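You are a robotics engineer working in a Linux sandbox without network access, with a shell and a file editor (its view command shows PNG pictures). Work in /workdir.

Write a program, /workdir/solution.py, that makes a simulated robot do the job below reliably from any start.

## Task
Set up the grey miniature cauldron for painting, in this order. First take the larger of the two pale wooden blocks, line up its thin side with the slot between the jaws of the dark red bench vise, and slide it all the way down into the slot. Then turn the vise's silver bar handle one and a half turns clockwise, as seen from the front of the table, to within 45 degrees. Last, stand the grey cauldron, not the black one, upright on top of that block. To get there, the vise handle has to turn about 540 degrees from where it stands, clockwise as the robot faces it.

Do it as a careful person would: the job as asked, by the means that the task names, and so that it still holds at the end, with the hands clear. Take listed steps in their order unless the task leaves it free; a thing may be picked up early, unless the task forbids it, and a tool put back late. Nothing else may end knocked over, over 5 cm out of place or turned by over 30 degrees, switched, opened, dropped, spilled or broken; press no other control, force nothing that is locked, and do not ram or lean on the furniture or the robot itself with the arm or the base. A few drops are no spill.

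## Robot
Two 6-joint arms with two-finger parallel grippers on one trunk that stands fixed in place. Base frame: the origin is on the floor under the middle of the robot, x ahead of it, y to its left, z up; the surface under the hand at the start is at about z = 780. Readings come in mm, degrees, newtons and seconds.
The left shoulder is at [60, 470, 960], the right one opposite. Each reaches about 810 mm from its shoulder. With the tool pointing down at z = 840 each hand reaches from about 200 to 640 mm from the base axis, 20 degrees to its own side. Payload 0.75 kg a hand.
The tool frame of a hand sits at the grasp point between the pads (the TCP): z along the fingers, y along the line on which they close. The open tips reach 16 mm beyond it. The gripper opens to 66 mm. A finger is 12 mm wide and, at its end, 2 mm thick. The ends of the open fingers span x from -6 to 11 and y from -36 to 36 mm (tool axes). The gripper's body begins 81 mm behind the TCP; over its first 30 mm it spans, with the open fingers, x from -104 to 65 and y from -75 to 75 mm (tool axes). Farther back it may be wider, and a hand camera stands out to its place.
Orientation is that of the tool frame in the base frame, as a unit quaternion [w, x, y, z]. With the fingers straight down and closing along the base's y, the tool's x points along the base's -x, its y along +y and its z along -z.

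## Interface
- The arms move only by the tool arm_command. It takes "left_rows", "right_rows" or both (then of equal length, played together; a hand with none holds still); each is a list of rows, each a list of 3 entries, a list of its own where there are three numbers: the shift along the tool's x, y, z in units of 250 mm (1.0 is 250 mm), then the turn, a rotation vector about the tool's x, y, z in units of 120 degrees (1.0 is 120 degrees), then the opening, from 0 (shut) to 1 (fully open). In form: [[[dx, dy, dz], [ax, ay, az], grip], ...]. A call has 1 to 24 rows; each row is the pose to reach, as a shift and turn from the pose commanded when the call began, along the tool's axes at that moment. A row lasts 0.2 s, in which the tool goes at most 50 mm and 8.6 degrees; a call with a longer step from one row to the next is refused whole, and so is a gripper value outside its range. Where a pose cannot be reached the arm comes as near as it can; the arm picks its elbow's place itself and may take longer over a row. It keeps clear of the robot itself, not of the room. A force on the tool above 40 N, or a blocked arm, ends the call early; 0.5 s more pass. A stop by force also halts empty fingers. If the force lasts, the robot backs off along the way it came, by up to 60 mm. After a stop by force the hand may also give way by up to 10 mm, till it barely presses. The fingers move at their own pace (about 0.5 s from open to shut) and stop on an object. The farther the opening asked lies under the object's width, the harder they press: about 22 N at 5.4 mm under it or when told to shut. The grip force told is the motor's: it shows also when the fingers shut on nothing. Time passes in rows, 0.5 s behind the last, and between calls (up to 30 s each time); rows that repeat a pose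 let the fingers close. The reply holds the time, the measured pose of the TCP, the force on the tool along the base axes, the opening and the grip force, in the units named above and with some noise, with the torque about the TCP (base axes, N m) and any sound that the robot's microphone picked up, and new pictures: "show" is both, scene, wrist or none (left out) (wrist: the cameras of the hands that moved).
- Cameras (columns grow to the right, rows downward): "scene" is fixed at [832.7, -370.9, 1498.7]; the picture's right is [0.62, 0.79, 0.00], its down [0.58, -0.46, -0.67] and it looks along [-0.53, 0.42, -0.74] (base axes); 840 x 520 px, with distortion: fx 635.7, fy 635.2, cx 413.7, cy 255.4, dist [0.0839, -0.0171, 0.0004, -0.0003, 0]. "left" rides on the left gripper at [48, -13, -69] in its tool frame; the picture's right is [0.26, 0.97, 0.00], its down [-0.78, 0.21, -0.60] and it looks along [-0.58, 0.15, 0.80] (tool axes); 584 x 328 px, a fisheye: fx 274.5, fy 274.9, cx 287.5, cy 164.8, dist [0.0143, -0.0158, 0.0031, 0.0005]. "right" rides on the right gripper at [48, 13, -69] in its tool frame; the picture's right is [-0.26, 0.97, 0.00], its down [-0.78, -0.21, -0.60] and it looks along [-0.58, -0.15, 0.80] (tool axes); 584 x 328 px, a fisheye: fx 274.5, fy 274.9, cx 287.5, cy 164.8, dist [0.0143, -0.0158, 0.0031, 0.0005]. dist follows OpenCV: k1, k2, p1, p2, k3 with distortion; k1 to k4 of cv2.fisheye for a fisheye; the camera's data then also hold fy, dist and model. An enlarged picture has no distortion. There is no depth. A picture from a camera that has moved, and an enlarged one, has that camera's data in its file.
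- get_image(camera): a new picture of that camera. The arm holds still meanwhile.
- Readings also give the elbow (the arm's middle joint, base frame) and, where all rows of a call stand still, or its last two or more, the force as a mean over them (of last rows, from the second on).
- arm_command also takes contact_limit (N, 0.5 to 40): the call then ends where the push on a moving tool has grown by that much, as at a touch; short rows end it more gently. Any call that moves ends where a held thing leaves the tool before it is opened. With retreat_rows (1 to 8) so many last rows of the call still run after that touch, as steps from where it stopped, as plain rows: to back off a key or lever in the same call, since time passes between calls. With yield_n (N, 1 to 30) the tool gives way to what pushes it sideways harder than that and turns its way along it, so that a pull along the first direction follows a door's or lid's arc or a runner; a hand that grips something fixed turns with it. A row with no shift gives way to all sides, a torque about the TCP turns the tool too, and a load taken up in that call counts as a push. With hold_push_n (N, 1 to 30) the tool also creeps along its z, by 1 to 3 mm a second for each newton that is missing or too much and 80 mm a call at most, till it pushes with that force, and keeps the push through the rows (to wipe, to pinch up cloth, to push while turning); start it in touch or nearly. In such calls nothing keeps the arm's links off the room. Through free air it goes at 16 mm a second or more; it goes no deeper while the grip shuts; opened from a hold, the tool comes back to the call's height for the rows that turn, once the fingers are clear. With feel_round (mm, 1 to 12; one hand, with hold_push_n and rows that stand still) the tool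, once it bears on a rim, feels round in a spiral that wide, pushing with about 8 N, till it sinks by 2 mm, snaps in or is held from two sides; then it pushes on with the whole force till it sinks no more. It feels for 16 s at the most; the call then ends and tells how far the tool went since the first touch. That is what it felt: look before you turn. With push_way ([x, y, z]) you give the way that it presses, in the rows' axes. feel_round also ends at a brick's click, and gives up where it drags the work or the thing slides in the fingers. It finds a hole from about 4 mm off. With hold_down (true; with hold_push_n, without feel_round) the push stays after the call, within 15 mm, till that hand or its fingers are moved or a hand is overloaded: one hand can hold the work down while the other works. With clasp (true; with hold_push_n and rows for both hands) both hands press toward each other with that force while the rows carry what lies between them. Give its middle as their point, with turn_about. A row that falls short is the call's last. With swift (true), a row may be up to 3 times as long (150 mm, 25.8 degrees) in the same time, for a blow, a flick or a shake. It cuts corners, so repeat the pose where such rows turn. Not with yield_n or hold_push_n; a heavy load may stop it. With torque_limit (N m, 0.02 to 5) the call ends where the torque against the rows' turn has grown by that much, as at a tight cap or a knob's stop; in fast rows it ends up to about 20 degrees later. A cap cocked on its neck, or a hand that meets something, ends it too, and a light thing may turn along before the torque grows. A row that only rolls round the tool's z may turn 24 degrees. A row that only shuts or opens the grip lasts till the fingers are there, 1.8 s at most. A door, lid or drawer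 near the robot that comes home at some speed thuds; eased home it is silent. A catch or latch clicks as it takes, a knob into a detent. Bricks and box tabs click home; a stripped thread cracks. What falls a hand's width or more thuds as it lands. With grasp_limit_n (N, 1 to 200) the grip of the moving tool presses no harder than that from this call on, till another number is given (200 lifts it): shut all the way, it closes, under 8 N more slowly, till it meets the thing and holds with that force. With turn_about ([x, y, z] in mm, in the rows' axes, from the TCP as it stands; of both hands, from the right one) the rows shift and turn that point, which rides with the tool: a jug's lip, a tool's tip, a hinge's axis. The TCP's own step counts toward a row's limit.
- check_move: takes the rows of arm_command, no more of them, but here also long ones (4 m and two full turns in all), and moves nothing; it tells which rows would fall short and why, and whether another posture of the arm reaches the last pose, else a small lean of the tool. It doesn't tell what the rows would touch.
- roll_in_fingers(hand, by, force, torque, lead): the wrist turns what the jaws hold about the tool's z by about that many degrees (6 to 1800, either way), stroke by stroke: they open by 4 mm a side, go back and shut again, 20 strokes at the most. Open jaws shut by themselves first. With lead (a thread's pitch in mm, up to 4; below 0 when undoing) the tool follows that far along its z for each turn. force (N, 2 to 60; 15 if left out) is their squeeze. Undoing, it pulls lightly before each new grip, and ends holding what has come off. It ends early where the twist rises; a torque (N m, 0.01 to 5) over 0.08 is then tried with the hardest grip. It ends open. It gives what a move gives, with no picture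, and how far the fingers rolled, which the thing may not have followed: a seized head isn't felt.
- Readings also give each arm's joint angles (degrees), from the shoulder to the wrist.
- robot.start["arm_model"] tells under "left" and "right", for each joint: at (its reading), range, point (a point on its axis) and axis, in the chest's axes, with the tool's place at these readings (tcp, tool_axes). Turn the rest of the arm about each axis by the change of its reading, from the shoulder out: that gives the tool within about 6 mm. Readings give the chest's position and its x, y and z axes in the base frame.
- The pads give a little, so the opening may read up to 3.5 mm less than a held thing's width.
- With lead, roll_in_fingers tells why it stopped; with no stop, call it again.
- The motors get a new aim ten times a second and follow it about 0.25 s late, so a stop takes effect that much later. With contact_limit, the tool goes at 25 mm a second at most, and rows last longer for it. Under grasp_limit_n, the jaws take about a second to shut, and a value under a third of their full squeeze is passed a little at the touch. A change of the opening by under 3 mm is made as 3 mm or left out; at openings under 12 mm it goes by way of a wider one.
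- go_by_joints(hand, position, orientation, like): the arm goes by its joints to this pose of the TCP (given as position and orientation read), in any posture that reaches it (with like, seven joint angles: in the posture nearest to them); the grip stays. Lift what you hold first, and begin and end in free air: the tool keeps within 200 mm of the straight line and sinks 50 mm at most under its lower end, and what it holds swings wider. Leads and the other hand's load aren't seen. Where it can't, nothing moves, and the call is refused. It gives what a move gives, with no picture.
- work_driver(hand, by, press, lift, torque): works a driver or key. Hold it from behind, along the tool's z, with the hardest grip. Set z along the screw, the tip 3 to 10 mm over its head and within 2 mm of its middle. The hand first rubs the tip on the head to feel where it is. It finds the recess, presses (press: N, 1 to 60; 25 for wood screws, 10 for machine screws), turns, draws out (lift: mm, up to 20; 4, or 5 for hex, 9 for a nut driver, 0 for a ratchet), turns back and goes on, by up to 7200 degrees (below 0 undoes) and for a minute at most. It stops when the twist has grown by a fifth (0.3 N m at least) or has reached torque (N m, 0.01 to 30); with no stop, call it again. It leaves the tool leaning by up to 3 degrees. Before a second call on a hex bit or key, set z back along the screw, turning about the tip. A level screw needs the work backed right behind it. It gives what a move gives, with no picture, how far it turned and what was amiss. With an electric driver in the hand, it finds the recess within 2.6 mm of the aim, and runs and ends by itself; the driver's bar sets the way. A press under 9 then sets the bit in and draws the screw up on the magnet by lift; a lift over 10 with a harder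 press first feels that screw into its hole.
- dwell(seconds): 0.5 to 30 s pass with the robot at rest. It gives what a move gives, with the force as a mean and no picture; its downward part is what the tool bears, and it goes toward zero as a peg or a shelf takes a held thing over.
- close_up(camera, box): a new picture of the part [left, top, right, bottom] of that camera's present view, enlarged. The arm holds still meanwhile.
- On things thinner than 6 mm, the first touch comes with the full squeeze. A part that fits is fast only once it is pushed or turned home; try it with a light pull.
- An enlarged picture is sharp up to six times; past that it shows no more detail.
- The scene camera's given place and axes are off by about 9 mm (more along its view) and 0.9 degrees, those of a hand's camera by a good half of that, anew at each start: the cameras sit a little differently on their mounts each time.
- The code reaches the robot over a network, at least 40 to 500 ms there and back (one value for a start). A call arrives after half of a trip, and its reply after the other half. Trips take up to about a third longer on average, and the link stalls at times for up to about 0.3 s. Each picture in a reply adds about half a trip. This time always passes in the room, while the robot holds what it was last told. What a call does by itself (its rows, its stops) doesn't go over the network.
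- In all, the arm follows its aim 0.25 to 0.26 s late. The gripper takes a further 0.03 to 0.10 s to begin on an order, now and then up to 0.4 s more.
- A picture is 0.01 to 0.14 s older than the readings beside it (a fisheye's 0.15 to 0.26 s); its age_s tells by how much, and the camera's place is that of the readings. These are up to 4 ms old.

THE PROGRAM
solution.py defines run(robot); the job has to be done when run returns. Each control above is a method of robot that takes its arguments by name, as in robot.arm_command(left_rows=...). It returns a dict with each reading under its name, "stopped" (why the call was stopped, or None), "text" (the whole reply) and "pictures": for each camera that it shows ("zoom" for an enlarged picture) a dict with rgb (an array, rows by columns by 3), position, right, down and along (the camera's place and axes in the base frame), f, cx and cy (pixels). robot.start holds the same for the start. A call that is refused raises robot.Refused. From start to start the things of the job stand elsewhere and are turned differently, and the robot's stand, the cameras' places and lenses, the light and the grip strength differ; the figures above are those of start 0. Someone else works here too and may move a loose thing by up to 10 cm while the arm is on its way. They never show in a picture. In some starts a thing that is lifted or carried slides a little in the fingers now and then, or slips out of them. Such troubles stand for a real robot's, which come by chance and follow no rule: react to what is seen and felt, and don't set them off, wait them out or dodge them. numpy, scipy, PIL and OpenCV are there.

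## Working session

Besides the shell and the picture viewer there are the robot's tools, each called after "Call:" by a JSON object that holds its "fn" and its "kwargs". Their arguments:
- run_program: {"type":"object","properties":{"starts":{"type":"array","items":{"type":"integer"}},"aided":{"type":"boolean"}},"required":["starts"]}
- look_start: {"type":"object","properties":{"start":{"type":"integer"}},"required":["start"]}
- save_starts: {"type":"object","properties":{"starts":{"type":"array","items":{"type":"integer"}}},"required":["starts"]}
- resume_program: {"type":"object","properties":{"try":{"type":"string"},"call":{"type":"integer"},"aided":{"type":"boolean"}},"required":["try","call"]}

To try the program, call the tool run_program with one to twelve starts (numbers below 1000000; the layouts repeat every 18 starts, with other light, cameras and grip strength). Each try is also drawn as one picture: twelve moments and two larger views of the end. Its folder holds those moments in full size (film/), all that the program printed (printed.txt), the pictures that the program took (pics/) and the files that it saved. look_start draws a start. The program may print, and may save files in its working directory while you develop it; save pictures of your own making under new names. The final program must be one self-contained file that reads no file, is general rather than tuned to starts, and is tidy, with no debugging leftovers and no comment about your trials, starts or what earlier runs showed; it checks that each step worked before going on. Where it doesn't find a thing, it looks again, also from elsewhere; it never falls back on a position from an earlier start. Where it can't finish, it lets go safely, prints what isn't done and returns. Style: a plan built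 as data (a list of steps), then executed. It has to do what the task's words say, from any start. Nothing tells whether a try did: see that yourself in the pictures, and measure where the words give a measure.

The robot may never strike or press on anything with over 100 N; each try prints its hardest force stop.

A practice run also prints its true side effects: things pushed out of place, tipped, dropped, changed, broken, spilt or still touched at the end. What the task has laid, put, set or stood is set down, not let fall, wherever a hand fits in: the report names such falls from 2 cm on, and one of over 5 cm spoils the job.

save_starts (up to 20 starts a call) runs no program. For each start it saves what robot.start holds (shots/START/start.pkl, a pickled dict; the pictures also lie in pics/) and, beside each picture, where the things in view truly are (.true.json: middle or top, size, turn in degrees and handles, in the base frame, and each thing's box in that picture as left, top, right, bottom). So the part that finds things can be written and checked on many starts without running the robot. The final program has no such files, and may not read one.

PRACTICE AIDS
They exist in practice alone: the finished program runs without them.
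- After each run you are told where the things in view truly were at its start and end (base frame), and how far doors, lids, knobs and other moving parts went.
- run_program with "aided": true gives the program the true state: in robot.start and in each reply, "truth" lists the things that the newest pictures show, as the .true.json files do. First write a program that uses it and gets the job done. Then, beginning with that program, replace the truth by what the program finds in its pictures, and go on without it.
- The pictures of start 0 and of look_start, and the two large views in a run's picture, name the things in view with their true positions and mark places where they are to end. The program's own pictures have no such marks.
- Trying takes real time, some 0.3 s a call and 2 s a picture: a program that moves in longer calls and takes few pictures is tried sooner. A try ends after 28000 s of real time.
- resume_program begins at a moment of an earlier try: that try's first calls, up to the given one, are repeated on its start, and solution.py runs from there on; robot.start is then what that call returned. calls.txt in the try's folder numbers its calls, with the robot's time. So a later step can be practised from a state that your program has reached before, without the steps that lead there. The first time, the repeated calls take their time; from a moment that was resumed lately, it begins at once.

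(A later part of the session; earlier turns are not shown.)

Call:
{"fn": "run_program", "kwargs": {"starts": [92,93,94,95,96,97,98,99,100,101,102,103]}}

```text
start 92: the program ran to its end; ended at 363 s after 246 calls; force stops 0; side effects: none; picture: runs/030_start92/film.png
truly, at the start (base frame, mm): wooden block middle [410.0, 150.0, 800.0], turned -90.0 degrees; vise jaws top [631.0, 120.0, 810.0], turned -90.0 degrees; vise handle middle [531.0, 120.0, 824.0], turned to 0.0 degrees (shut -1440.0, open 3720.0); miniature cauldron middle [410.0, 30.0, 804.0], turned -90.0 degrees; grey cauldron bail middle [428.0, 30.0, 813.0], turned to -115.0 degrees (shut -115.0, open 115.0); wooden disc middle [538.0, 380.0, 785.0], turned -90.0 degrees; blank card tag middle [525.0, -65.0, 780.0], turned -87.0 degrees; short dowel middle [600.0, 312.0, 784.0], turned 2.0 degrees; short dowel middle [606.0, 292.0, 784.0], turned -1.0 degrees; short dowel middle [612.0, 272.0, 784.0], turned -4.0 degrees; craft stick middle [555.0, 18.0, 781.0], turned 1.0 degrees; craft stick middle [559.0, 2.0, 781.0], turned 2.0 degrees; craft stick middle [559.0, 34.0, 781.0], turned -1.0 degrees; craft stick middle [555.0, 50.0, 781.0], turned -2.0 degrees; rubber stamp middle [600.0, -50.0, 818.0], turned -85.0 degrees; vise jaw middle [605.0, 120.0, 824.0], slid to 0.0 (shut 31.0, open -12.0)
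truly, at the end (base frame, mm): wooden block middle [633.0, 117.0, 830.0], turned -90.0 degrees; vise jaws top [631.0, 120.0, 810.0], turned -90.0 degrees; vise handle middle [536.0, 120.0, 824.0], turned to 527.6 degrees (shut -1440.0, open 3720.0); miniature cauldron middle [637.0, 124.0, 874.0], turned -32.0 degrees; wooden disc middle [538.0, 380.0, 785.0], turned -90.0 degrees; right outlet switch middle [590.0, -335.0, 824.0], turned to 12.0 degrees (shut -12.0, open 12.0); ink pad middle [595.0, -210.0, 788.0], turned -90.0 degrees; short dowel middle [600.0, 312.0, 784.0], turned 2.0 degrees; short dowel middle [606.0, 292.0, 784.0], turned -1.0 degrees; short dowel middle [612.0, 272.0, 784.0], turned -4.0 degrees; grey cauldron bail middle [646.0, 139.0, 883.0], turned to -115.0 degrees (shut -115.0, open 115.0); vise jaw middle [609.0, 120.0, 824.0], slid to 4.4 (shut 31.0, open -12.0); blank card tag middle [525.0, -65.0, 780.0], turned -87.0 degrees; craft stick middle [555.0, 50.0, 781.0], turned -2.0 degrees; rubber stamp middle [600.0, -50.0, 818.0], turned -85.0 degrees; craft stick middle [559.0, 34.0, 781.0], turned -1.0 degrees
truly, parts that move: vise handle turns from -1440 (shut) to 3720 (open) degrees: 0 at the start, 0 to 535.5 on the way, 527.6 at the end; grey cauldron bail turns from -115 (shut) to 115 (open) degrees: -115 at the start, -115 to -115 on the way, -115 at the end; vise jaw slides from 31 (shut) to -12 (open) mm: 0 at the start, 0 to 4.5 on the way, 4.4 at the end; right outlet switch turns from -12 (shut) to 12 (open) degrees: 12 at the start, 12 to 12 on the way, 12 at the end; sanding disc turns from 0 (shut) to 360 (open) degrees: 0 at the start, 0 to 0 on the way, 0 at the end; turntable plate turns from 0 (shut) to 360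 (open) degrees: -0 at the start, -0 to -0 on the way, -0 at the end; sander switch turns from -12 (shut) to 12 (open) degrees: -12 at the start, -12 to -12 on the way, -12 at the end
Done. The handle has turned 528 degrees.

start 93: the program ran to its end; ended at 267 s after 141 calls; force stops 0; side effects: none; picture: runs/030_start93/film.png
truly, at the start (base frame, mm): wooden block middle [410.0, -50.0, 800.0], turned -90.0 degrees; vise jaws top [631.0, -80.0, 810.0], turned -90.0 degrees; vise handle middle [531.0, -80.0, 824.0], turned to 0.0 degrees (shut -1440.0, open 3720.0); miniature cauldron middle [410.0, -170.0, 804.0], turned -90.0 degrees; grey cauldron bail middle [428.0, -170.0, 813.0], turned to -115.0 degrees (shut -115.0, open 115.0); blank card tag middle [525.0, -265.0, 780.0], turned -87.0 degrees; craft stick middle [555.0, -182.0, 781.0], turned 1.0 degrees; craft stick middle [559.0, -198.0, 781.0], turned 2.0 degrees; rubber stamp middle [600.0, -250.0, 818.0], turned -85.0 degrees; craft stick middle [559.0, -166.0, 781.0], turned -1.0 degrees; craft stick middle [555.0, -150.0, 781.0], turned -2.0 degrees; wooden disc middle [538.0, 180.0, 785.0], turned -90.0 degrees; vise jaw middle [605.0, -80.0, 824.0], slid to 0.0 (shut 31.0, open -12.0); ink pad middle [595.0, -410.0, 788.0], turned -90.0 degrees; short dowel middle [600.0, 112.0, 784.0], turned 2.0 degrees; short dowel middle [606.0, 92.0, 784.0], turned -1.0 degrees
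truly, at the end (base frame, mm): wooden block middle [632.0, -80.0, 830.0], turned -91.0 degrees; vise jaws top [631.0, -80.0, 810.0], turned -90.0 degrees; vise handle middle [536.0, -80.0, 824.0], turned to 539.0 degrees (shut -1440.0, open 3720.0); miniature cauldron middle [636.0, -78.0, 874.0], turned -150.0 degrees; blank card tag middle [525.0, -265.0, 780.0], turned -87.0 degrees; wooden disc middle [538.0, 180.0, 785.0], turned -90.0 degrees; rubber stamp middle [600.0, -250.0, 818.0], turned -85.0 degrees; craft stick middle [559.0, -198.0, 781.0], turned 2.0 degrees; craft stick middle [555.0, -182.0, 781.0], turned 1.0 degrees; ink pad middle [595.0, -410.0, 788.0], turned -90.0 degrees; craft stick middle [559.0, -166.0, 781.0], turned -1.0 degrees; craft stick middle [555.0, -150.0, 781.0], turned -2.0 degrees; short dowel middle [600.0, 112.0, 784.0], turned 2.0 degrees; grey cauldron bail middle [645.0, -93.0, 883.0], turned to -115.0 degrees (shut -115.0, open 115.0); wooden cube middle [615.0, 515.0, 795.0], turned -105.0 degrees; vise jaw middle [609.0, -80.0, 824.0], slid to 4.5 (shut 31.0, open -12.0)
truly, parts that move: vise handle turns from -1440 (shut) to 3720 (open) degrees: 0 at the start, 0 to 539 on the way, 539 at the end; grey cauldron bail turns from -115 (shut) to 115 (open) degrees: -115 at the start, -115 to -115 on the way, -115 at the end; vise jaw slides from 31 (shut) to -12 (open) mm: 0 at the start, 0 to 4.5 on the way, 4.5 at the end; turntable plate turns from 0 (shut) to 360 (open) degrees: -0 at the start, -0 to -0 on the way, -0 at the end; sanding disc turns from 0 (shut) to 360 (open) degrees: 0 at the start, 0 to 0 on the way, 0 at the end; right outlet switch turns from -12 (shut) to 12 (open) degrees: 12 at the start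, 12 to 12 on the way, 12 at the end
Done. The handle has turned 539 degrees.

start 94: the program ran to its end; ended at 236 s after 139 calls; force stops 0; side effects: none; picture: runs/030_start94/film.png
truly, at the start (base frame, mm): wooden block middle [410.0, -50.0, 800.0], turned -90.0 degrees; vise jaws top [631.0, -80.0, 810.0], turned -90.0 degrees; vise handle middle [531.0, -80.0, 824.0], turned to 0.0 degrees (shut -1440.0, open 3720.0); miniature cauldron middle [410.0, -170.0, 804.0], turned -90.0 degrees; grey cauldron bail middle [428.0, -170.0, 813.0], turned to -115.0 degrees (shut -115.0, open 115.0); blank card tag middle [525.0, -265.0, 780.0], turned -87.0 degrees; craft stick middle [559.0, -198.0, 781.0], turned 2.0 degrees; craft stick middle [555.0, -182.0, 781.0], turned 1.0 degrees; rubber stamp middle [600.0, -250.0, 818.0], turned -85.0 degrees; craft stick middle [559.0, -166.0, 781.0], turned -1.0 degrees; craft stick middle [555.0, -150.0, 781.0], turned -2.0 degrees; wooden disc middle [538.0, 180.0, 785.0], turned -90.0 degrees; vise jaw middle [605.0, -80.0, 824.0], slid to 0.0 (shut 31.0, open -12.0); ink pad middle [595.0, -410.0, 788.0], turned -90.0 degrees; short dowel middle [600.0, 112.0, 784.0], turned 2.0 degrees; short dowel middle [606.0, 92.0, 784.0], turned -1.0 degrees
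truly, at the end (base frame, mm): wooden block middle [632.0, -81.0, 830.0], turned -90.0 degrees; vise jaws top [631.0, -80.0, 810.0], turned -90.0 degrees; vise handle middle [536.0, -80.0, 824.0], turned to 542.7 degrees (shut -1440.0, open 3720.0); miniature cauldron middle [635.0, -79.0, 874.0], turned -138.0 degrees; blank card tag middle [525.0, -265.0, 780.0], turned -87.0 degrees; wooden disc middle [538.0, 180.0, 785.0], turned -90.0 degrees; rubber stamp middle [600.0, -250.0, 818.0], turned -85.0 degrees; craft stick middle [559.0, -198.0, 781.0], turned 2.0 degrees; ink pad middle [595.0, -410.0, 788.0], turned -90.0 degrees; craft stick middle [555.0, -182.0, 781.0], turned 1.0 degrees; craft stick middle [559.0, -166.0, 781.0], turned -1.0 degrees; craft stick middle [555.0, -150.0, 781.0], turned -2.0 degrees; grey cauldron bail middle [646.0, -92.0, 883.0], turned to -115.0 degrees (shut -115.0, open 115.0); vise jaw middle [610.0, -80.0, 824.0], slid to 4.5 (shut 31.0, open -12.0); short dowel middle [600.0, 112.0, 784.0], turned 2.0 degrees; wooden cube middle [615.0, 515.0, 795.0], turned -105.0 degrees
truly, parts that move: vise handle turns from -1440 (shut) to 3720 (open) degrees: 0 at the start, 0 to 542.7 on the way, 542.7 at the end; grey cauldron bail turns from -115 (shut) to 115 (open) degrees: -115 at the start, -115 to -115 on the way, -115 at the end; vise jaw slides from 31 (shut) to -12 (open) mm: 0 at the start, 0 to 4.5 on the way, 4.5 at the end; turntable plate turns from 0 (shut) to 360 (open) degrees: -0 at the start, -0 to -0 on the way, -0 at the end; sanding disc turns from 0 (shut) to 360 (open) degrees: 0 at the start, 0 to 0 on the way, 0 at the end; right outlet switch turns from -12 (shut) to 12 (open) degrees: 12 at the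 start, 12 to 12 on the way, 12 at the end
Done. The handle has turned 543 degrees.

start 95: the program ran to its end; ended at 273 s after 148 calls; force stops 0; side effects: none; picture: runs/030_start95/film.png
truly, at the start (base frame, mm): wooden block middle [410.0, 150.0, 800.0], turned -90.0 degrees; vise jaws top [631.0, 120.0, 810.0], turned -90.0 degrees; vise handle middle [531.0, 120.0, 824.0], turned to 0.0 degrees (shut -1440.0, open 3720.0); miniature cauldron middle [410.0, 30.0, 804.0], turned -90.0 degrees; grey cauldron bail middle [428.0, 30.0, 813.0], turned to -115.0 degrees (shut -115.0, open 115.0); blank card tag middle [525.0, -65.0, 780.0], turned -87.0 degrees; wooden disc middle [538.0, 380.0, 785.0], turned -90.0 degrees; craft stick middle [559.0, 2.0, 781.0], turned 2.0 degrees; rubber stamp middle [600.0, -50.0, 818.0], turned -85.0 degrees; craft stick middle [555.0, 18.0, 781.0], turned 1.0 degrees; craft stick middle [559.0, 34.0, 781.0], turned -1.0 degrees; craft stick middle [555.0, 50.0, 781.0], turned -2.0 degrees; vise jaw middle [605.0, 120.0, 824.0], slid to 0.0 (shut 31.0, open -12.0); ink pad middle [595.0, -210.0, 788.0], turned -90.0 degrees; short dowel middle [600.0, 312.0, 784.0], turned 2.0 degrees; short dowel middle [606.0, 292.0, 784.0], turned -1.0 degrees
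truly, at the end (base frame, mm): wooden block middle [632.0, 120.0, 830.0], turned -90.0 degrees; vise jaws top [631.0, 120.0, 810.0], turned -90.0 degrees; vise handle middle [536.0, 120.0, 824.0], turned to 528.3 degrees (shut -1440.0, open 3720.0); miniature cauldron middle [637.0, 120.0, 874.0], turned -31.0 degrees; wooden disc middle [538.0, 380.0, 785.0], turned -90.0 degrees; right outlet switch middle [590.0, -335.0, 824.0], turned to 12.0 degrees (shut -12.0, open 12.0); ink pad middle [595.0, -210.0, 788.0], turned -90.0 degrees; short dowel middle [600.0, 312.0, 784.0], turned 2.0 degrees; short dowel middle [606.0, 292.0, 784.0], turned -1.0 degrees; short dowel middle [612.0, 272.0, 784.0], turned -4.0 degrees; grey cauldron bail middle [646.0, 136.0, 883.0], turned to -115.0 degrees (shut -115.0, open 115.0); vise jaw middle [609.0, 120.0, 824.0], slid to 4.4 (shut 31.0, open -12.0); blank card tag middle [525.0, -65.0, 780.0], turned -87.0 degrees; craft stick middle [555.0, 50.0, 781.0], turned -2.0 degrees; rubber stamp middle [600.0, -50.0, 818.0], turned -85.0 degrees; craft stick middle [559.0, 34.0, 781.0], turned -1.0 degrees
truly, parts that move: vise handle turns from -1440 (shut) to 3720 (open) degrees: 0 at the start, 0 to 536.7 on the way, 528.3 at the end; grey cauldron bail turns from -115 (shut) to 115 (open) degrees: -115 at the start, -115 to -115 on the way, -115 at the end; vise jaw slides from 31 (shut) to -12 (open) mm: 0 at the start, 0 to 4.5 on the way, 4.4 at the end; right outlet switch turns from -12 (shut) to 12 (open) degrees: 12 at the start, 12 to 12 on the way, 12 at the end; sanding disc turns from 0 (shut) to 360 (open) degrees: 0 at the start, 0 to 0 on the way, 0 at the end; turntable plate turns from 0 (shut) to 360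 (open) degrees: -0 at the start, -0 to -0 on the way, -0 at the end; sander switch turns from -12 (shut) to 12 (open) degrees: -12 at the start, -12 to -12 on the way, -12 at the end
Done. The handle has turned 528 degrees.

start 96: the program ran to its end; ended at 248 s after 156 calls; force stops 0; side effects: none; picture: runs/030_start96/film.png
truly, at the start (base frame, mm): wooden block middle [410.0, 150.0, 800.0], turned -90.0 degrees; vise jaws top [631.0, 120.0, 810.0], turned -90.0 degrees; vise handle middle [531.0, 120.0, 824.0], turned to 0.0 degrees (shut -1440.0, open 3720.0); miniature cauldron middle [410.0, 30.0, 804.0], turned -90.0 degrees; grey cauldron bail middle [428.0, 30.0, 813.0], turned to -115.0 degrees (shut -115.0, open 115.0); blank card tag middle [525.0, -65.0, 780.0], turned -87.0 degrees; craft stick middle [559.0, 2.0, 781.0], turned 2.0 degrees; craft stick middle [555.0, 18.0, 781.0], turned 1.0 degrees; rubber stamp middle [600.0, -50.0, 818.0], turned -85.0 degrees; craft stick middle [559.0, 34.0, 781.0], turned -1.0 degrees; craft stick middle [555.0, 50.0, 781.0], turned -2.0 degrees; wooden disc middle [538.0, 380.0, 785.0], turned -90.0 degrees; vise jaw middle [605.0, 120.0, 824.0], slid to 0.0 (shut 31.0, open -12.0); ink pad middle [595.0, -210.0, 788.0], turned -90.0 degrees; short dowel middle [600.0, 312.0, 784.0], turned 2.0 degrees; short dowel middle [606.0, 292.0, 784.0], turned -1.0 degrees
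truly, at the end (base frame, mm): wooden block middle [632.0, 120.0, 830.0], turned -90.0 degrees; vise jaws top [631.0, 120.0, 810.0], turned -90.0 degrees; vise handle middle [536.0, 120.0, 824.0], turned to 546.9 degrees (shut -1440.0, open 3720.0); miniature cauldron middle [636.0, 121.0, 874.0], turned -29.0 degrees; wooden disc middle [538.0, 380.0, 785.0], turned -90.0 degrees; right outlet switch middle [590.0, -335.0, 824.0], turned to 12.0 degrees (shut -12.0, open 12.0); ink pad middle [595.0, -210.0, 788.0], turned -90.0 degrees; short dowel middle [600.0, 312.0, 784.0], turned 2.0 degrees; short dowel middle [606.0, 292.0, 784.0], turned -1.0 degrees; short dowel middle [612.0, 272.0, 784.0], turned -4.0 degrees; grey cauldron bail middle [645.0, 136.0, 883.0], turned to -115.0 degrees (shut -115.0, open 115.0); vise jaw middle [610.0, 120.0, 824.0], slid to 4.6 (shut 31.0, open -12.0); blank card tag middle [525.0, -65.0, 780.0], turned -87.0 degrees; craft stick middle [555.0, 50.0, 781.0], turned -2.0 degrees; rubber stamp middle [600.0, -50.0, 818.0], turned -85.0 degrees; craft stick middle [559.0, 34.0, 781.0], turned -1.0 degrees
truly, parts that move: vise handle turns from -1440 (shut) to 3720 (open) degrees: 0 at the start, 0 to 546.9 on the way, 546.9 at the end; grey cauldron bail turns from -115 (shut) to 115 (open) degrees: -115 at the start, -115 to -115 on the way, -115 at the end; vise jaw slides from 31 (shut) to -12 (open) mm: 0 at the start, 0 to 4.6 on the way, 4.6 at the end; right outlet switch turns from -12 (shut) to 12 (open) degrees: 12 at the start, 12 to 12 on the way, 12 at the end; sanding disc turns from 0 (shut) to 360 (open) degrees: 0 at the start, 0 to 0 on the way, 0 at the end; turntable plate turns from 0 (shut) to 360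 (open) degrees: -0 at the start, -0 to -0 on the way, -0 at the end; sander switch turns from -12 (shut) to 12 (open) degrees: -12 at the start, -12 to -12 on the way, -12 at the end
Done. The handle has turned 547 degrees.

start 97: the program ran to its end; ended at 266 s after 139 calls; force stops 0; side effects: none; picture: runs/030_start97/film.png
truly, at the start (base frame, mm): wooden block middle [410.0, -50.0, 800.0], turned -90.0 degrees; vise jaws top [631.0, -80.0, 810.0], turned -90.0 degrees; vise handle middle [531.0, -80.0, 824.0], turned to 0.0 degrees (shut -1440.0, open 3720.0); miniature cauldron middle [410.0, -170.0, 804.0], turned -90.0 degrees; grey cauldron bail middle [428.0, -170.0, 813.0], turned to -115.0 degrees (shut -115.0, open 115.0); wooden disc middle [538.0, 180.0, 785.0], turned -90.0 degrees; blank card tag middle [525.0, -265.0, 780.0], turned -87.0 degrees; craft stick middle [555.0, -182.0, 781.0], turned 1.0 degrees; craft stick middle [555.0, -150.0, 781.0], turned -2.0 degrees; craft stick middle [559.0, -166.0, 781.0], turned -1.0 degrees; craft stick middle [559.0, -198.0, 781.0], turned 2.0 degrees; vise jaw middle [605.0, -80.0, 824.0], slid to 0.0 (shut 31.0, open -12.0); rubber stamp middle [600.0, -250.0, 818.0], turned -85.0 degrees; short dowel middle [600.0, 112.0, 784.0], turned 2.0 degrees; short dowel middle [606.0, 92.0, 784.0], turned -1.0 degrees; short dowel middle [612.0, 72.0, 784.0], turned -4.0 degrees
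truly, at the end (base frame, mm): wooden block middle [632.0, -80.0, 830.0], turned -90.0 degrees; vise jaws top [631.0, -80.0, 810.0], turned -90.0 degrees; vise handle middle [536.0, -80.0, 824.0], turned to 548.5 degrees (shut -1440.0, open 3720.0); miniature cauldron middle [634.0, -75.0, 874.0], turned -145.0 degrees; blank card tag middle [525.0, -265.0, 780.0], turned -87.0 degrees; wooden disc middle [538.0, 180.0, 785.0], turned -90.0 degrees; rubber stamp middle [600.0, -250.0, 818.0], turned -85.0 degrees; craft stick middle [559.0, -198.0, 781.0], turned 2.0 degrees; craft stick middle [555.0, -182.0, 781.0], turned 1.0 degrees; ink pad middle [595.0, -410.0, 788.0], turned -90.0 degrees; craft stick middle [559.0, -166.0, 781.0], turned -1.0 degrees; craft stick middle [555.0, -150.0, 781.0], turned -2.0 degrees; short dowel middle [600.0, 112.0, 784.0], turned 2.0 degrees; grey cauldron bail middle [644.0, -89.0, 883.0], turned to -115.0 degrees (shut -115.0, open 115.0); vise jaw middle [610.0, -80.0, 824.0], slid to 4.6 (shut 31.0, open -12.0); craft stick middle [684.0, 288.0, 783.0], turned -43.0 degrees
truly, parts that move: vise handle turns from -1440 (shut) to 3720 (open) degrees: 0 at the start, 0 to 548.5 on the way, 548.5 at the end; grey cauldron bail turns from -115 (shut) to 115 (open) degrees: -115 at the start, -115 to -115 on the way, -115 at the end; vise jaw slides from 31 (shut) to -12 (open) mm: 0 at the start, 0 to 4.6 on the way, 4.6 at the end; turntable plate turns from 0 (shut) to 360 (open) degrees: -0 at the start, -0 to -0 on the way, -0 at the end; sanding disc turns from 0 (shut) to 360 (open) degrees: 0 at the start, 0 to 0 on the way, 0 at the end; right outlet switch turns from -12 (shut) to 12 (open) degrees: 12 at the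 start, 12 to 12 on the way, 12 at the end
Done. The handle has turned 548 degrees.

start 98: the program ran to its end; ended at 284 s after 167 calls; force stops 0; side effects: none; picture: runs/030_start98/film.png
truly, at the start (base frame, mm): wooden block middle [410.0, 150.0, 800.0], turned -90.0 degrees; vise jaws top [631.0, 120.0, 810.0], turned -90.0 degrees; vise handle middle [531.0, 120.0, 824.0], turned to 0.0 degrees (shut -1440.0, open 3720.0); miniature cauldron middle [410.0, 30.0, 804.0], turned -90.0 degrees; grey cauldron bail middle [428.0, 30.0, 813.0], turned to -115.0 degrees (shut -115.0, open 115.0); blank card tag middle [525.0, -65.0, 780.0], turned -87.0 degrees; craft stick middle [559.0, 2.0, 781.0], turned 2.0 degrees; craft stick middle [555.0, 18.0, 781.0], turned 1.0 degrees; craft stick middle [559.0, 34.0, 781.0], turned -1.0 degrees; craft stick middle [555.0, 50.0, 781.0], turned -2.0 degrees; rubber stamp middle [600.0, -50.0, 818.0], turned -85.0 degrees; vise jaw middle [605.0, 120.0, 824.0], slid to 0.0 (shut 31.0, open -12.0); ink pad middle [595.0, -210.0, 788.0], turned -90.0 degrees; wooden disc middle [538.0, 380.0, 785.0], turned -90.0 degrees
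truly, at the end (base frame, mm): wooden block middle [632.0, 119.0, 830.0], turned -89.0 degrees; vise jaws top [631.0, 120.0, 810.0], turned -90.0 degrees; vise handle middle [536.0, 120.0, 824.0], turned to 529.1 degrees (shut -1440.0, open 3720.0); miniature cauldron middle [637.0, 116.0, 874.0], turned -30.0 degrees; wooden disc middle [538.0, 380.0, 785.0], turned -90.0 degrees; right outlet switch middle [590.0, -335.0, 824.0], turned to 12.0 degrees (shut -12.0, open 12.0); ink pad middle [595.0, -210.0, 788.0], turned -90.0 degrees; short dowel middle [600.0, 312.0, 784.0], turned 2.0 degrees; short dowel middle [606.0, 292.0, 784.0], turned -1.0 degrees; short dowel middle [612.0, 272.0, 784.0], turned -4.0 degrees; grey cauldron bail middle [646.0, 131.0, 883.0], turned to -115.0 degrees (shut -115.0, open 115.0); vise jaw middle [609.0, 120.0, 824.0], slid to 4.4 (shut 31.0, open -12.0); blank card tag middle [525.0, -65.0, 780.0], turned -87.0 degrees; craft stick middle [555.0, 50.0, 781.0], turned -2.0 degrees; rubber stamp middle [600.0, -50.0, 818.0], turned -85.0 degrees; craft stick middle [559.0, 34.0, 781.0], turned -1.0 degrees
truly, parts that move: vise handle turns from -1440 (shut) to 3720 (open) degrees: 0 at the start, 0 to 533.9 on the way, 529.1 at the end; grey cauldron bail turns from -115 (shut) to 115 (open) degrees: -115 at the start, -115 to -115 on the way, -115 at the end; vise jaw slides from 31 (shut) to -12 (open) mm: 0 at the start, 0 to 4.4 on the way, 4.4 at the end; right outlet switch turns from -12 (shut) to 12 (open) degrees: 12 at the start, 12 to 12 on the way, 12 at the end; sanding disc turns from 0 (shut) to 360 (open) degrees: 0 at the start, 0 to 0 on the way, 0 at the end; turntable plate turns from 0 (shut) to 360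 (open) degrees: -0 at the start, -0 to -0 on the way, -0 at the end; sander switch turns from -12 (shut) to 12 (open) degrees: -12 at the start, -12 to -12 on the way, -12 at the end
Done. The handle has turned 529 degrees.

start 99: the program ran to its end; ended at 260 s after 139 calls; force stops 0; side effects: none; picture: runs/030_start99/film.png
truly, at the start (base frame, mm): wooden block middle [410.0, -50.0, 800.0], turned -90.0 degrees; vise jaws top [631.0, -80.0, 810.0], turned -90.0 degrees; vise handle middle [531.0, -80.0, 824.0], turned to 0.0 degrees (shut -1440.0, open 3720.0); miniature cauldron middle [410.0, -170.0, 804.0], turned -90.0 degrees; grey cauldron bail middle [428.0, -170.0, 813.0], turned to -115.0 degrees (shut -115.0, open 115.0); blank card tag middle [525.0, -265.0, 780.0], turned -87.0 degrees; wooden disc middle [538.0, 180.0, 785.0], turned -90.0 degrees; craft stick middle [555.0, -182.0, 781.0], turned 1.0 degrees; craft stick middle [555.0, -150.0, 781.0], turned -2.0 degrees; craft stick middle [559.0, -198.0, 781.0], turned 2.0 degrees; craft stick middle [559.0, -166.0, 781.0], turned -1.0 degrees; rubber stamp middle [600.0, -250.0, 818.0], turned -85.0 degrees; vise jaw middle [605.0, -80.0, 824.0], slid to 0.0 (shut 31.0, open -12.0); short dowel middle [600.0, 112.0, 784.0], turned 2.0 degrees; short dowel middle [606.0, 92.0, 784.0], turned -1.0 degrees; short dowel middle [612.0, 72.0, 784.0], turned -4.0 degrees
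truly, at the end (base frame, mm): wooden block middle [632.0, -83.0, 830.0], turned -90.0 degrees; vise jaws top [631.0, -80.0, 810.0], turned -90.0 degrees; vise handle middle [536.0, -80.0, 824.0], turned to 547.6 degrees (shut -1440.0, open 3720.0); miniature cauldron middle [635.0, -79.0, 874.0], turned -150.0 degrees; blank card tag middle [525.0, -265.0, 780.0], turned -87.0 degrees; wooden disc middle [538.0, 180.0, 785.0], turned -90.0 degrees; rubber stamp middle [600.0, -250.0, 818.0], turned -85.0 degrees; craft stick middle [559.0, -198.0, 781.0], turned 2.0 degrees; ink pad middle [595.0, -410.0, 788.0], turned -90.0 degrees; craft stick middle [555.0, -182.0, 781.0], turned 1.0 degrees; craft stick middle [559.0, -166.0, 781.0], turned -1.0 degrees; craft stick middle [555.0, -150.0, 781.0], turned -2.0 degrees; right outlet switch middle [590.0, -535.0, 824.0], turned to 12.0 degrees (shut -12.0, open 12.0); grey cauldron bail middle [644.0, -94.0, 883.0], turned to -115.0 degrees (shut -115.0, open 115.0); short dowel middle [600.0, 112.0, 784.0], turned 2.0 degrees; vise jaw middle [610.0, -80.0, 824.0], slid to 4.6 (shut 31.0, open -12.0)
truly, parts that move: vise handle turns from -1440 (shut) to 3720 (open) degrees: 0 at the start, 0 to 547.6 on the way, 547.6 at the end; grey cauldron bail turns from -115 (shut) to 115 (open) degrees: -115 at the start, -115 to -115 on the way, -115 at the end; vise jaw slides from 31 (shut) to -12 (open) mm: 0 at the start, 0 to 4.6 on the way, 4.6 at the end; turntable plate turns from 0 (shut) to 360 (open) degrees: -0 at the start, -0 to -0 on the way, -0 at the end; sanding disc turns from 0 (shut) to 360 (open) degrees: 0 at the start, 0 to 0 on the way, 0 at the end; right outlet switch turns from -12 (shut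) to 12 (open) degrees: 12 at the start, 12 to 12 on the way, 12 at the end
Done. The handle has turned 548 degrees.

start 100: the program ran to its end; ended at 282 s after 148 calls; force stops 0; side effects: none; picture: runs/030_start100/film.png
truly, at the start (base frame, mm): wooden block middle [410.0, 150.0, 800.0], turned -90.0 degrees; vise jaws top [631.0, 120.0, 810.0], turned -90.0 degrees; vise handle middle [531.0, 120.0, 824.0], turned to 0.0 degrees (shut -1440.0, open 3720.0); miniature cauldron middle [410.0, 30.0, 804.0], turned -90.0 degrees; grey cauldron bail middle [428.0, 30.0, 813.0], turned to -115.0 degrees (shut -115.0, open 115.0); blank card tag middle [525.0, -65.0, 780.0], turned -87.0 degrees; craft stick middle [559.0, 2.0, 781.0], turned 2.0 degrees; craft stick middle [555.0, 18.0, 781.0], turned 1.0 degrees; rubber stamp middle [600.0, -50.0, 818.0], turned -85.0 degrees; craft stick middle [559.0, 34.0, 781.0], turned -1.0 degrees; craft stick middle [555.0, 50.0, 781.0], turned -2.0 degrees; ink pad middle [595.0, -210.0, 788.0], turned -90.0 degrees; vise jaw middle [605.0, 120.0, 824.0], slid to 0.0 (shut 31.0, open -12.0); right outlet switch middle [590.0, -335.0, 824.0], turned to 12.0 degrees (shut -12.0, open 12.0); wooden disc middle [538.0, 380.0, 785.0], turned -90.0 degrees; sanding disc middle [736.0, -80.0, 860.0], turned to 0.0 degrees (shut 0.0, open 360.0)
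truly, at the end (base frame, mm): wooden block middle [632.0, 119.0, 830.0], turned -90.0 degrees; vise jaws top [631.0, 120.0, 810.0], turned -90.0 degrees; vise handle middle [536.0, 120.0, 824.0], turned to 549.7 degrees (shut -1440.0, open 3720.0); miniature cauldron middle [629.0, 120.0, 874.0], turned -94.0 degrees; right outlet switch middle [590.0, -335.0, 824.0], turned to 12.0 degrees (shut -12.0, open 12.0); wooden disc middle [538.0, 380.0, 785.0], turned -90.0 degrees; ink pad middle [595.0, -210.0, 788.0], turned -90.0 degrees; short dowel middle [600.0, 312.0, 784.0], turned 2.0 degrees; short dowel middle [606.0, 292.0, 784.0], turned -1.0 degrees; short dowel middle [612.0, 272.0, 784.0], turned -4.0 degrees; blank card tag middle [525.0, -65.0, 780.0], turned -87.0 degrees; vise jaw middle [610.0, 120.0, 824.0], slid to 4.6 (shut 31.0, open -12.0); grey cauldron bail middle [647.0, 119.0, 883.0], turned to -115.0 degrees (shut -115.0, open 115.0); rubber stamp middle [600.0, -50.0, 818.0], turned -85.0 degrees; craft stick middle [555.0, 50.0, 781.0], turned -2.0 degrees; craft stick middle [559.0, 34.0, 781.0], turned -1.0 degrees
truly, parts that move: vise handle turns from -1440 (shut) to 3720 (open) degrees: 0 at the start, 0 to 549.7 on the way, 549.7 at the end; grey cauldron bail turns from -115 (shut) to 115 (open) degrees: -115 at the start, -115 to -115 on the way, -115 at the end; vise jaw slides from 31 (shut) to -12 (open) mm: 0 at the start, 0 to 4.6 on the way, 4.6 at the end; right outlet switch turns from -12 (shut) to 12 (open) degrees: 12 at the start, 12 to 12 on the way, 12 at the end; sanding disc turns from 0 (shut) to 360 (open) degrees: 0 at the start, 0 to 0 on the way, 0 at the end; turntable plate turns from 0 (shut) to 360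 (open) degrees: -0 at the start, -0 to -0 on the way, -0 at the end; sander switch turns from -12 (shut) to 12 (open) degrees: -12 at the start, -12 to -12 on the way, -12 at the end
Setback: the cauldron is no longer where it was.
Done. The handle has turned 550 degrees.

start 101: the program ran to its end; ended at 257 s after 146 calls; force stops 0; side effects: none; picture: runs/030_start101/film.png
truly, at the start (base frame, mm): wooden block middle [410.0, -50.0, 800.0], turned -90.0 degrees; vise jaws top [631.0, -80.0, 810.0], turned -90.0 degrees; vise handle middle [531.0, -80.0, 824.0], turned to 0.0 degrees (shut -1440.0, open 3720.0); miniature cauldron middle [410.0, -170.0, 804.0], turned -90.0 degrees; grey cauldron bail middle [428.0, -170.0, 813.0], turned to -115.0 degrees (shut -115.0, open 115.0); wooden disc middle [538.0, 180.0, 785.0], turned -90.0 degrees; blank card tag middle [525.0, -265.0, 780.0], turned -87.0 degrees; vise jaw middle [605.0, -80.0, 824.0], slid to 0.0 (shut 31.0, open -12.0); short dowel middle [600.0, 112.0, 784.0], turned 2.0 degrees; short dowel middle [606.0, 92.0, 784.0], turned -1.0 degrees; craft stick middle [555.0, -182.0, 781.0], turned 1.0 degrees; craft stick middle [559.0, -198.0, 781.0], turned 2.0 degrees; short dowel middle [612.0, 72.0, 784.0], turned -4.0 degrees; craft stick middle [559.0, -166.0, 781.0], turned -1.0 degrees; rubber stamp middle [600.0, -250.0, 818.0], turned -85.0 degrees; craft stick middle [555.0, -150.0, 781.0], turned -2.0 degrees
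truly, at the end (base frame, mm): wooden block middle [632.0, -78.0, 830.0], turned -91.0 degrees; vise jaws top [631.0, -80.0, 810.0], turned -90.0 degrees; vise handle middle [536.0, -80.0, 824.0], turned to 541.2 degrees (shut -1440.0, open 3720.0); miniature cauldron middle [635.0, -80.0, 874.0], turned -153.0 degrees; blank card tag middle [525.0, -265.0, 780.0], turned -87.0 degrees; wooden disc middle [538.0, 180.0, 785.0], turned -90.0 degrees; rubber stamp middle [600.0, -250.0, 818.0], turned -85.0 degrees; craft stick middle [559.0, -198.0, 781.0], turned 2.0 degrees; ink pad middle [595.0, -410.0, 788.0], turned -90.0 degrees; craft stick middle [555.0, -182.0, 781.0], turned 1.0 degrees; craft stick middle [559.0, -166.0, 781.0], turned -1.0 degrees; craft stick middle [555.0, -150.0, 781.0], turned -2.0 degrees; right outlet switch middle [590.0, -535.0, 824.0], turned to 12.0 degrees (shut -12.0, open 12.0); grey cauldron bail middle [643.0, -95.0, 883.0], turned to -115.0 degrees (shut -115.0, open 115.0); short dowel middle [600.0, 112.0, 784.0], turned 2.0 degrees; vise jaw middle [609.0, -80.0, 824.0], slid to 4.5 (shut 31.0, open -12.0)
truly, parts that move: vise handle turns from -1440 (shut) to 3720 (open) degrees: 0 at the start, 0 to 541.2 on the way, 541.2 at the end; grey cauldron bail turns from -115 (shut) to 115 (open) degrees: -115 at the start, -115 to -115 on the way, -115 at the end; vise jaw slides from 31 (shut) to -12 (open) mm: 0 at the start, 0 to 4.5 on the way, 4.5 at the end; turntable plate turns from 0 (shut) to 360 (open) degrees: -0 at the start, -0 to -0 on the way, -0 at the end; sanding disc turns from 0 (shut) to 360 (open) degrees: 0 at the start, 0 to 0 on the way, 0 at the end; right outlet switch turns from -12 (shut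) to 12 (open) degrees: 12 at the start, 12 to 12 on the way, 12 at the end
Done. The handle has turned 541 degrees.

start 102: the program ran to its end; ended at 253 s after 135 calls; force stops 0; side effects: none; picture: runs/030_start102/film.png
truly, at the start (base frame, mm): wooden block middle [410.0, -50.0, 800.0], turned -90.0 degrees; vise jaws top [631.0, -80.0, 810.0], turned -90.0 degrees; vise handle middle [531.0, -80.0, 824.0], turned to 0.0 degrees (shut -1440.0, open 3720.0); miniature cauldron middle [410.0, -170.0, 804.0], turned -90.0 degrees; grey cauldron bail middle [428.0, -170.0, 813.0], turned to -115.0 degrees (shut -115.0, open 115.0); blank card tag middle [525.0, -265.0, 780.0], turned -87.0 degrees; rubber stamp middle [600.0, -250.0, 818.0], turned -85.0 degrees; wooden disc middle [538.0, 180.0, 785.0], turned -90.0 degrees; ink pad middle [595.0, -410.0, 788.0], turned -90.0 degrees; craft stick middle [559.0, -198.0, 781.0], turned 2.0 degrees; craft stick middle [555.0, -182.0, 781.0], turned 1.0 degrees; craft stick middle [559.0, -166.0, 781.0], turned -1.0 degrees; craft stick middle [555.0, -150.0, 781.0], turned -2.0 degrees; short dowel middle [600.0, 112.0, 784.0], turned 2.0 degrees; short dowel middle [606.0, 92.0, 784.0], turned -1.0 degrees; short dowel middle [612.0, 72.0, 784.0], turned -4.0 degrees
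truly, at the end (base frame, mm): wooden block middle [632.0, -80.0, 830.0], turned -90.0 degrees; vise jaws top [631.0, -80.0, 810.0], turned -90.0 degrees; vise handle middle [536.0, -80.0, 824.0], turned to 545.4 degrees (shut -1440.0, open 3720.0); miniature cauldron middle [635.0, -76.0, 874.0], turned -143.0 degrees; blank card tag middle [525.0, -265.0, 780.0], turned -87.0 degrees; wooden disc middle [538.0, 180.0, 785.0], turned -90.0 degrees; rubber stamp middle [600.0, -250.0, 818.0], turned -85.0 degrees; craft stick middle [559.0, -198.0, 781.0], turned 2.0 degrees; ink pad middle [595.0, -410.0, 788.0], turned -90.0 degrees; craft stick middle [555.0, -182.0, 781.0], turned 1.0 degrees; craft stick middle [559.0, -166.0, 781.0], turned -1.0 degrees; craft stick middle [555.0, -150.0, 781.0], turned -2.0 degrees; grey cauldron bail middle [646.0, -90.0, 883.0], turned to -115.0 degrees (shut -115.0, open 115.0); short dowel middle [600.0, 112.0, 784.0], turned 2.0 degrees; vise jaw middle [610.0, -80.0, 824.0], slid to 4.5 (shut 31.0, open -12.0); wooden cube middle [615.0, 515.0, 795.0], turned -105.0 degrees
truly, parts that move: vise handle turns from -1440 (shut) to 3720 (open) degrees: 0 at the start, 0 to 545.4 on the way, 545.4 at the end; grey cauldron bail turns from -115 (shut) to 115 (open) degrees: -115 at the start, -115 to -115 on the way, -115 at the end; vise jaw slides from 31 (shut) to -12 (open) mm: 0 at the start, 0 to 4.5 on the way, 4.5 at the end; turntable plate turns from 0 (shut) to 360 (open) degrees: -0 at the start, -0 to -0 on the way, -0 at the end; sanding disc turns from 0 (shut) to 360 (open) degrees: 0 at the start, 0 to 0 on the way, 0 at the end; right outlet switch turns from -12 (shut) to 12 (open) degrees: 12 at the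 start, 12 to 12 on the way, 12 at the end
Done. The handle has turned 545 degrees.

start 103: the program ran to its end; ended at 287 s after 146 calls; force stops 0; side effects: none; picture: runs/030_start103/film.png
truly, at the start (base frame, mm): wooden block middle [410.0, 150.0, 800.0], turned -90.0 degrees; vise handle middle [531.0, 120.0, 824.0], turned to 0.0 degrees (shut -1440.0, open 3720.0); miniature cauldron middle [410.0, 30.0, 804.0], turned -90.0 degrees; grey cauldron bail middle [428.0, 30.0, 813.0], turned to -115.0 degrees (shut -115.0, open 115.0); blank card tag middle [525.0, -65.0, 780.0], turned -87.0 degrees; craft stick middle [559.0, 2.0, 781.0], turned 2.0 degrees; craft stick middle [555.0, 18.0, 781.0], turned 1.0 degrees; rubber stamp middle [600.0, -50.0, 818.0], turned -85.0 degrees; craft stick middle [559.0, 34.0, 781.0], turned -1.0 degrees; craft stick middle [555.0, 50.0, 781.0], turned -2.0 degrees; wooden disc middle [538.0, 380.0, 785.0], turned -90.0 degrees; vise jaw middle [605.0, 120.0, 824.0], slid to 0.0 (shut 31.0, open -12.0); ink pad middle [595.0, -210.0, 788.0], turned -90.0 degrees; short dowel middle [600.0, 312.0, 784.0], turned 2.0 degrees; short dowel middle [606.0, 292.0, 784.0], turned -1.0 degrees; short dowel middle [612.0, 272.0, 784.0], turned -4.0 degrees
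truly, at the end (base frame, mm): wooden block middle [633.0, 121.0, 830.0], turned -89.0 degrees; vise jaws top [631.0, 120.0, 810.0], turned -90.0 degrees; vise handle middle [536.0, 120.0, 824.0], turned to 525.2 degrees (shut -1440.0, open 3720.0); miniature cauldron middle [637.0, 121.0, 874.0], turned -33.0 degrees; wooden disc middle [538.0, 380.0, 785.0], turned -90.0 degrees; right outlet switch middle [590.0, -335.0, 824.0], turned to 12.0 degrees (shut -12.0, open 12.0); ink pad middle [595.0, -210.0, 788.0], turned -90.0 degrees; short dowel middle [600.0, 312.0, 784.0], turned 2.0 degrees; short dowel middle [606.0, 292.0, 784.0], turned -1.0 degrees; short dowel middle [612.0, 272.0, 784.0], turned -4.0 degrees; grey cauldron bail middle [646.0, 136.0, 883.0], turned to -115.0 degrees (shut -115.0, open 115.0); vise jaw middle [609.0, 120.0, 824.0], slid to 4.4 (shut 31.0, open -12.0); blank card tag middle [525.0, -65.0, 780.0], turned -87.0 degrees; craft stick middle [555.0, 50.0, 781.0], turned -2.0 degrees; craft stick middle [559.0, 34.0, 781.0], turned -1.0 degrees; rubber stamp middle [600.0, -50.0, 818.0], turned -85.0 degrees
truly, parts that move: vise handle turns from -1440 (shut) to 3720 (open) degrees: 0 at the start, 0 to 536.4 on the way, 525.2 at the end; grey cauldron bail turns from -115 (shut) to 115 (open) degrees: -115 at the start, -115 to -115 on the way, -115 at the end; vise jaw slides from 31 (shut) to -12 (open) mm: 0 at the start, 0 to 4.5 on the way, 4.4 at the end; right outlet switch turns from -12 (shut) to 12 (open) degrees: 12 at the start, 12 to 12 on the way, 12 at the end; sanding disc turns from 0 (shut) to 360 (open) degrees: 0 at the start, 0 to 0 on the way, 0 at the end; turntable plate turns from 0 (shut) to 360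 (open) degrees: -0 at the start, -0 to -0 on the way, -0 at the end; sander switch turns from -12 (shut) to 12 (open) degrees: -12 at the start, -12 to -12 on the way, -12 at the end
Done. The handle has turned 525 degrees.
```

View /workdir/runs/030_start92/film.png

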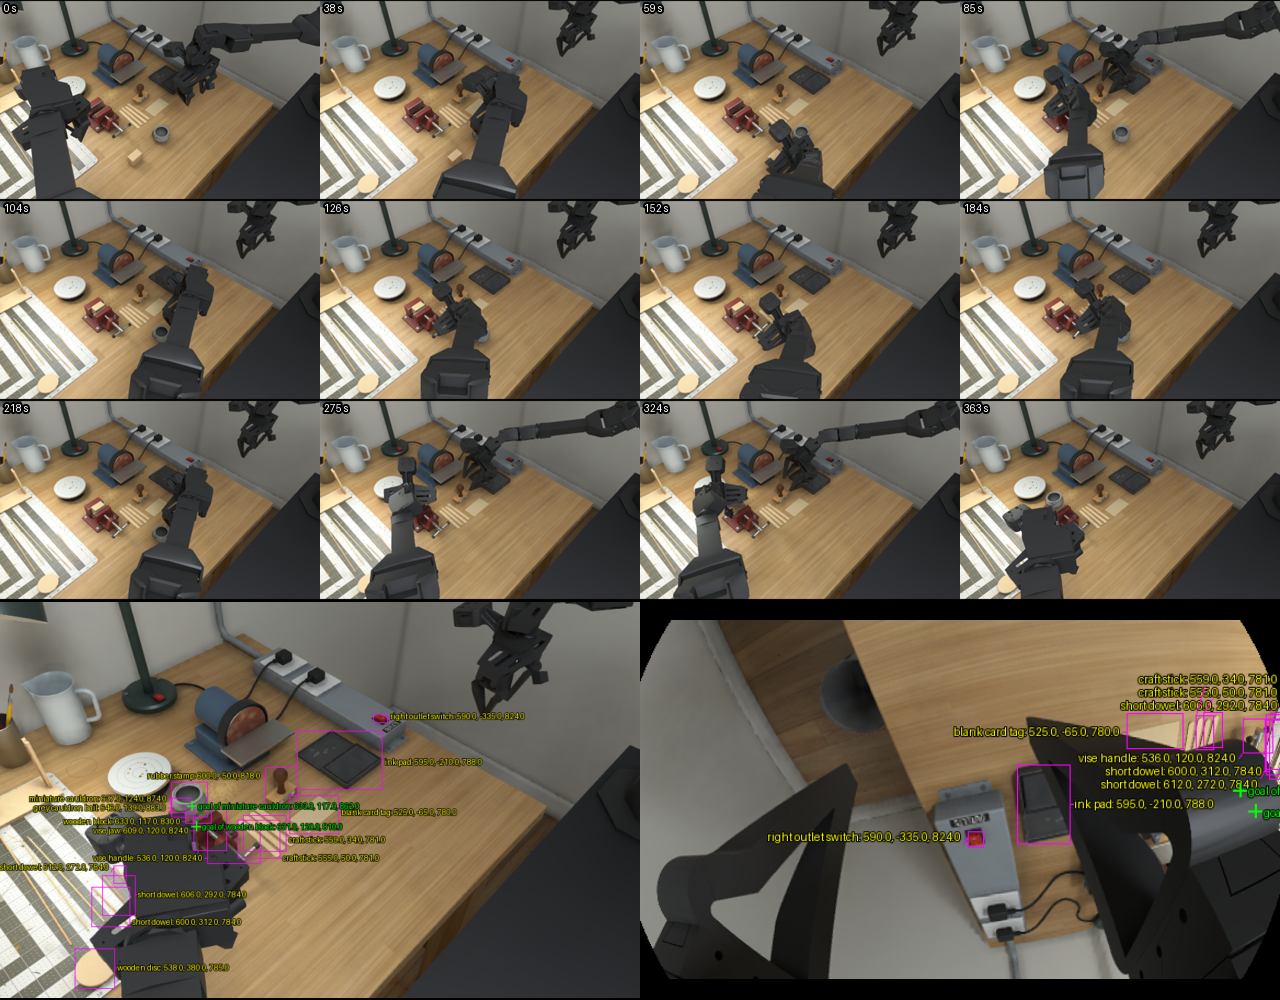

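View /workdir/runs/030_start100/film.png

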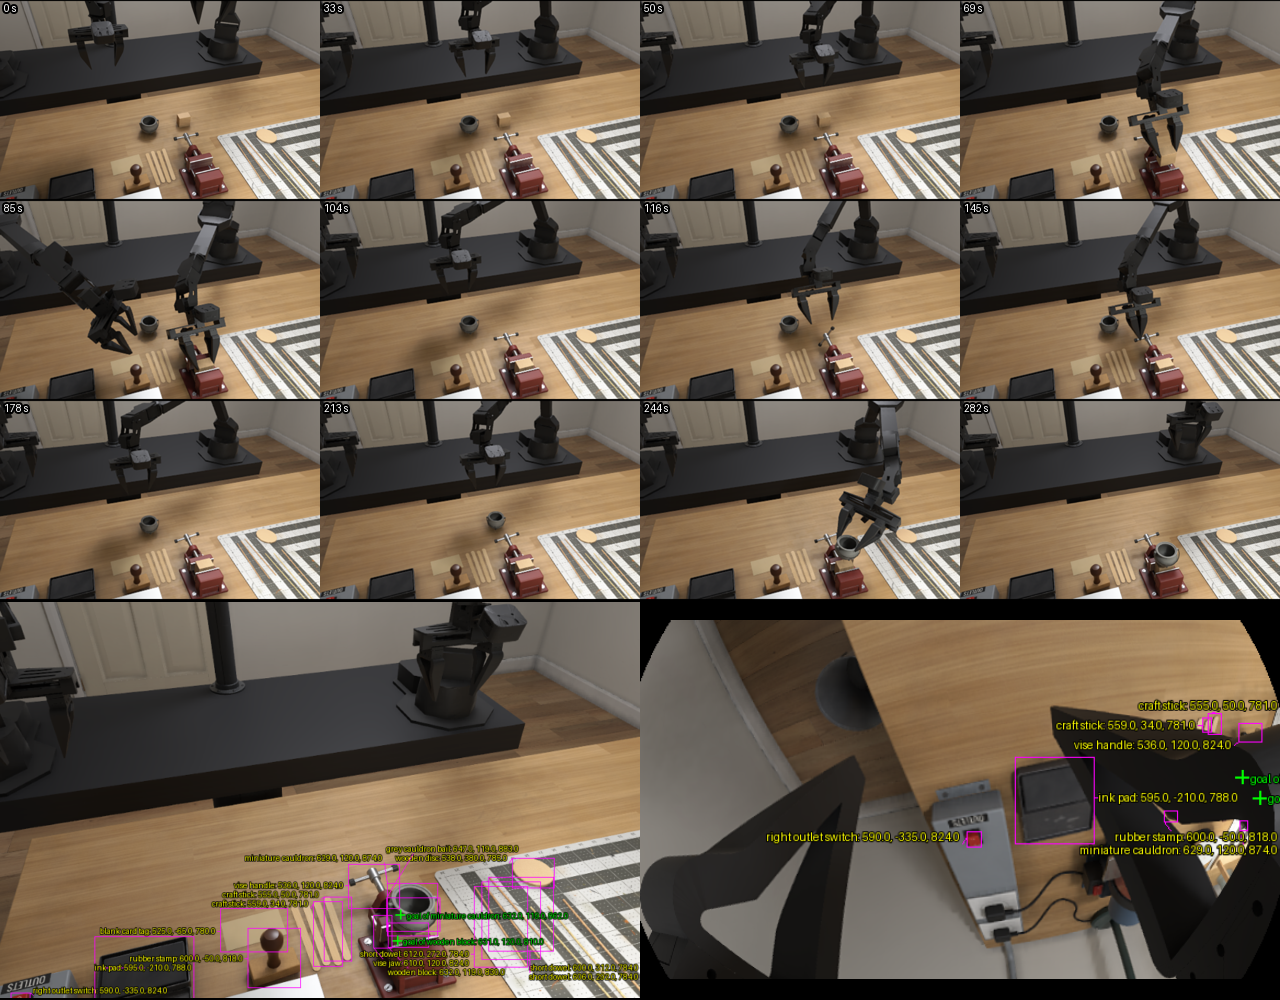

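```bash
cd /workdir && ls runs/030_start92 && cut -c1-150 runs/030_start92/calls.txt | sed -n 105,250p
```

```text
calls.txt
film
film.png
pics
printed.txt
solution.py
105 187.2 s arm_command
106 190.4 s arm_command
107 192.2 s arm_command
108 193.5 s arm_command
109 193.6 s get_image
110 195.8 s arm_command
111 199.0 s arm_command
112 200.8 s arm_command
113 202.1 s arm_command
114 202.1 s get_image
115 204.4 s arm_command
116 207.6 s arm_command
117 209.4 s arm_command
118 210.6 s arm_command
119 210.7 s get_image
120 214.0 s arm_command
121 214.1 s get_image
122 218.1 s arm_command
123 218.2 s get_image
124 218.6 s close_up
125 229.3 s arm_command
126 229.4 s get_image
127 231.5 s arm_command
128 231.6 s get_image
129 233.6 s arm_command
130 235.3 s arm_command
131 236.9 s arm_command
132 237.0 s get_image
133 242.3 s arm_command
134 246.3 s arm_command
135 246.4 s get_image
136 246.9 s close_up
137 249.9 s arm_command
138 250.0 s get_image
139 250.6 s close_up
140 252.2 s arm_command
141 253.2 s arm_command
142 254.2 s arm_command
143 255.2 s arm_command
144 256.2 s arm_command
145 257.2 s arm_command
146 258.2 s arm_command
147 259.2 s arm_command
148 260.2 s arm_command
149 261.2 s arm_command
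150 261.2 s get_image
151 261.9 s close_up
152 263.5 s arm_command
153 264.5 s arm_command
154 265.5 s arm_command
155 266.5 s arm_command
156 266.6 s get_image
157 267.1 s close_up
158 268.7 s arm_command
159 269.7 s arm_command
160 270.7 s arm_command
161 271.7 s arm_command
162 272.7 s arm_command
163 273.7 s arm_command
164 274.7 s arm_command
165 275.7 s arm_command
166 275.8 s get_image
167 276.3 s close_up
168 277.9 s arm_command
169 278.9 s arm_command
170 279.9 s arm_command
171 280.9 s arm_command
172 281.9 s arm_command
173 282.9 s arm_command
174 283.9 s arm_command
175 284.9 s arm_command
176 285.9 s arm_command
177 286.0 s get_image
178 286.6 s close_up
179 289.1 s arm_command
180 290.1 s arm_command
181 290.2 s get_image
182 290.7 s close_up
183 293.5 s arm_command
184 293.6 s get_image
185 294.1 s close_up
186 295.6 s arm_command
187 296.6 s arm_command
188 297.6 s arm_command
189 298.6 s arm_command
190 299.6 s arm_command
191 300.6 s arm_command
192 301.6 s arm_command
193 302.6 s arm_command
194 303.6 s arm_command
195 304.6 s arm_command
196 304.7 s get_image
197 305.1 s close_up
198 306.8 s arm_command
199 307.8 s arm_command
200 308.8 s arm_command
201 309.8 s arm_command
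202 309.9 s get_image
203 310.4 s close_up
204 312.0 s arm_command
205 313.0 s arm_command
206 314.0 s arm_command
207 315.0 s arm_command
208 316.0 s arm_command
209 316.1 s get_image
210 316.6 s close_up
211 319.2 s arm_command
212 320.4 s arm_command
213 320.5 s get_image
214 321.1 s close_up
215 323.9 s arm_command
216 324.0 s get_image
217 324.4 s close_up
218 326.1 s arm_command
219 327.1 s arm_command
220 328.1 s arm_command
221 329.1 s arm_command
222 330.1 s arm_command
223 330.2 s get_image
224 330.7 s close_up
225 332.9 s arm_command
226 334.1 s arm_command
227 334.2 s get_image
228 334.7 s close_up
229 337.6 s arm_command
230 337.6 s get_image
231 338.1 s close_up
232 339.7 s arm_command
233 340.7 s arm_command
234 340.8 s get_image
235 341.1 s close_up
236 342.8 s arm_command
237 342.9 s get_image
238 343.3 s close_up
239 345.6 s arm_command
240 347.8 s arm_command
241 354.1 s arm_command
242 354.2 s get_image
243 354.5 s close_up
244 354.9 s close_up
245 359.1 s arm_command
246 363.1 s arm_command
```

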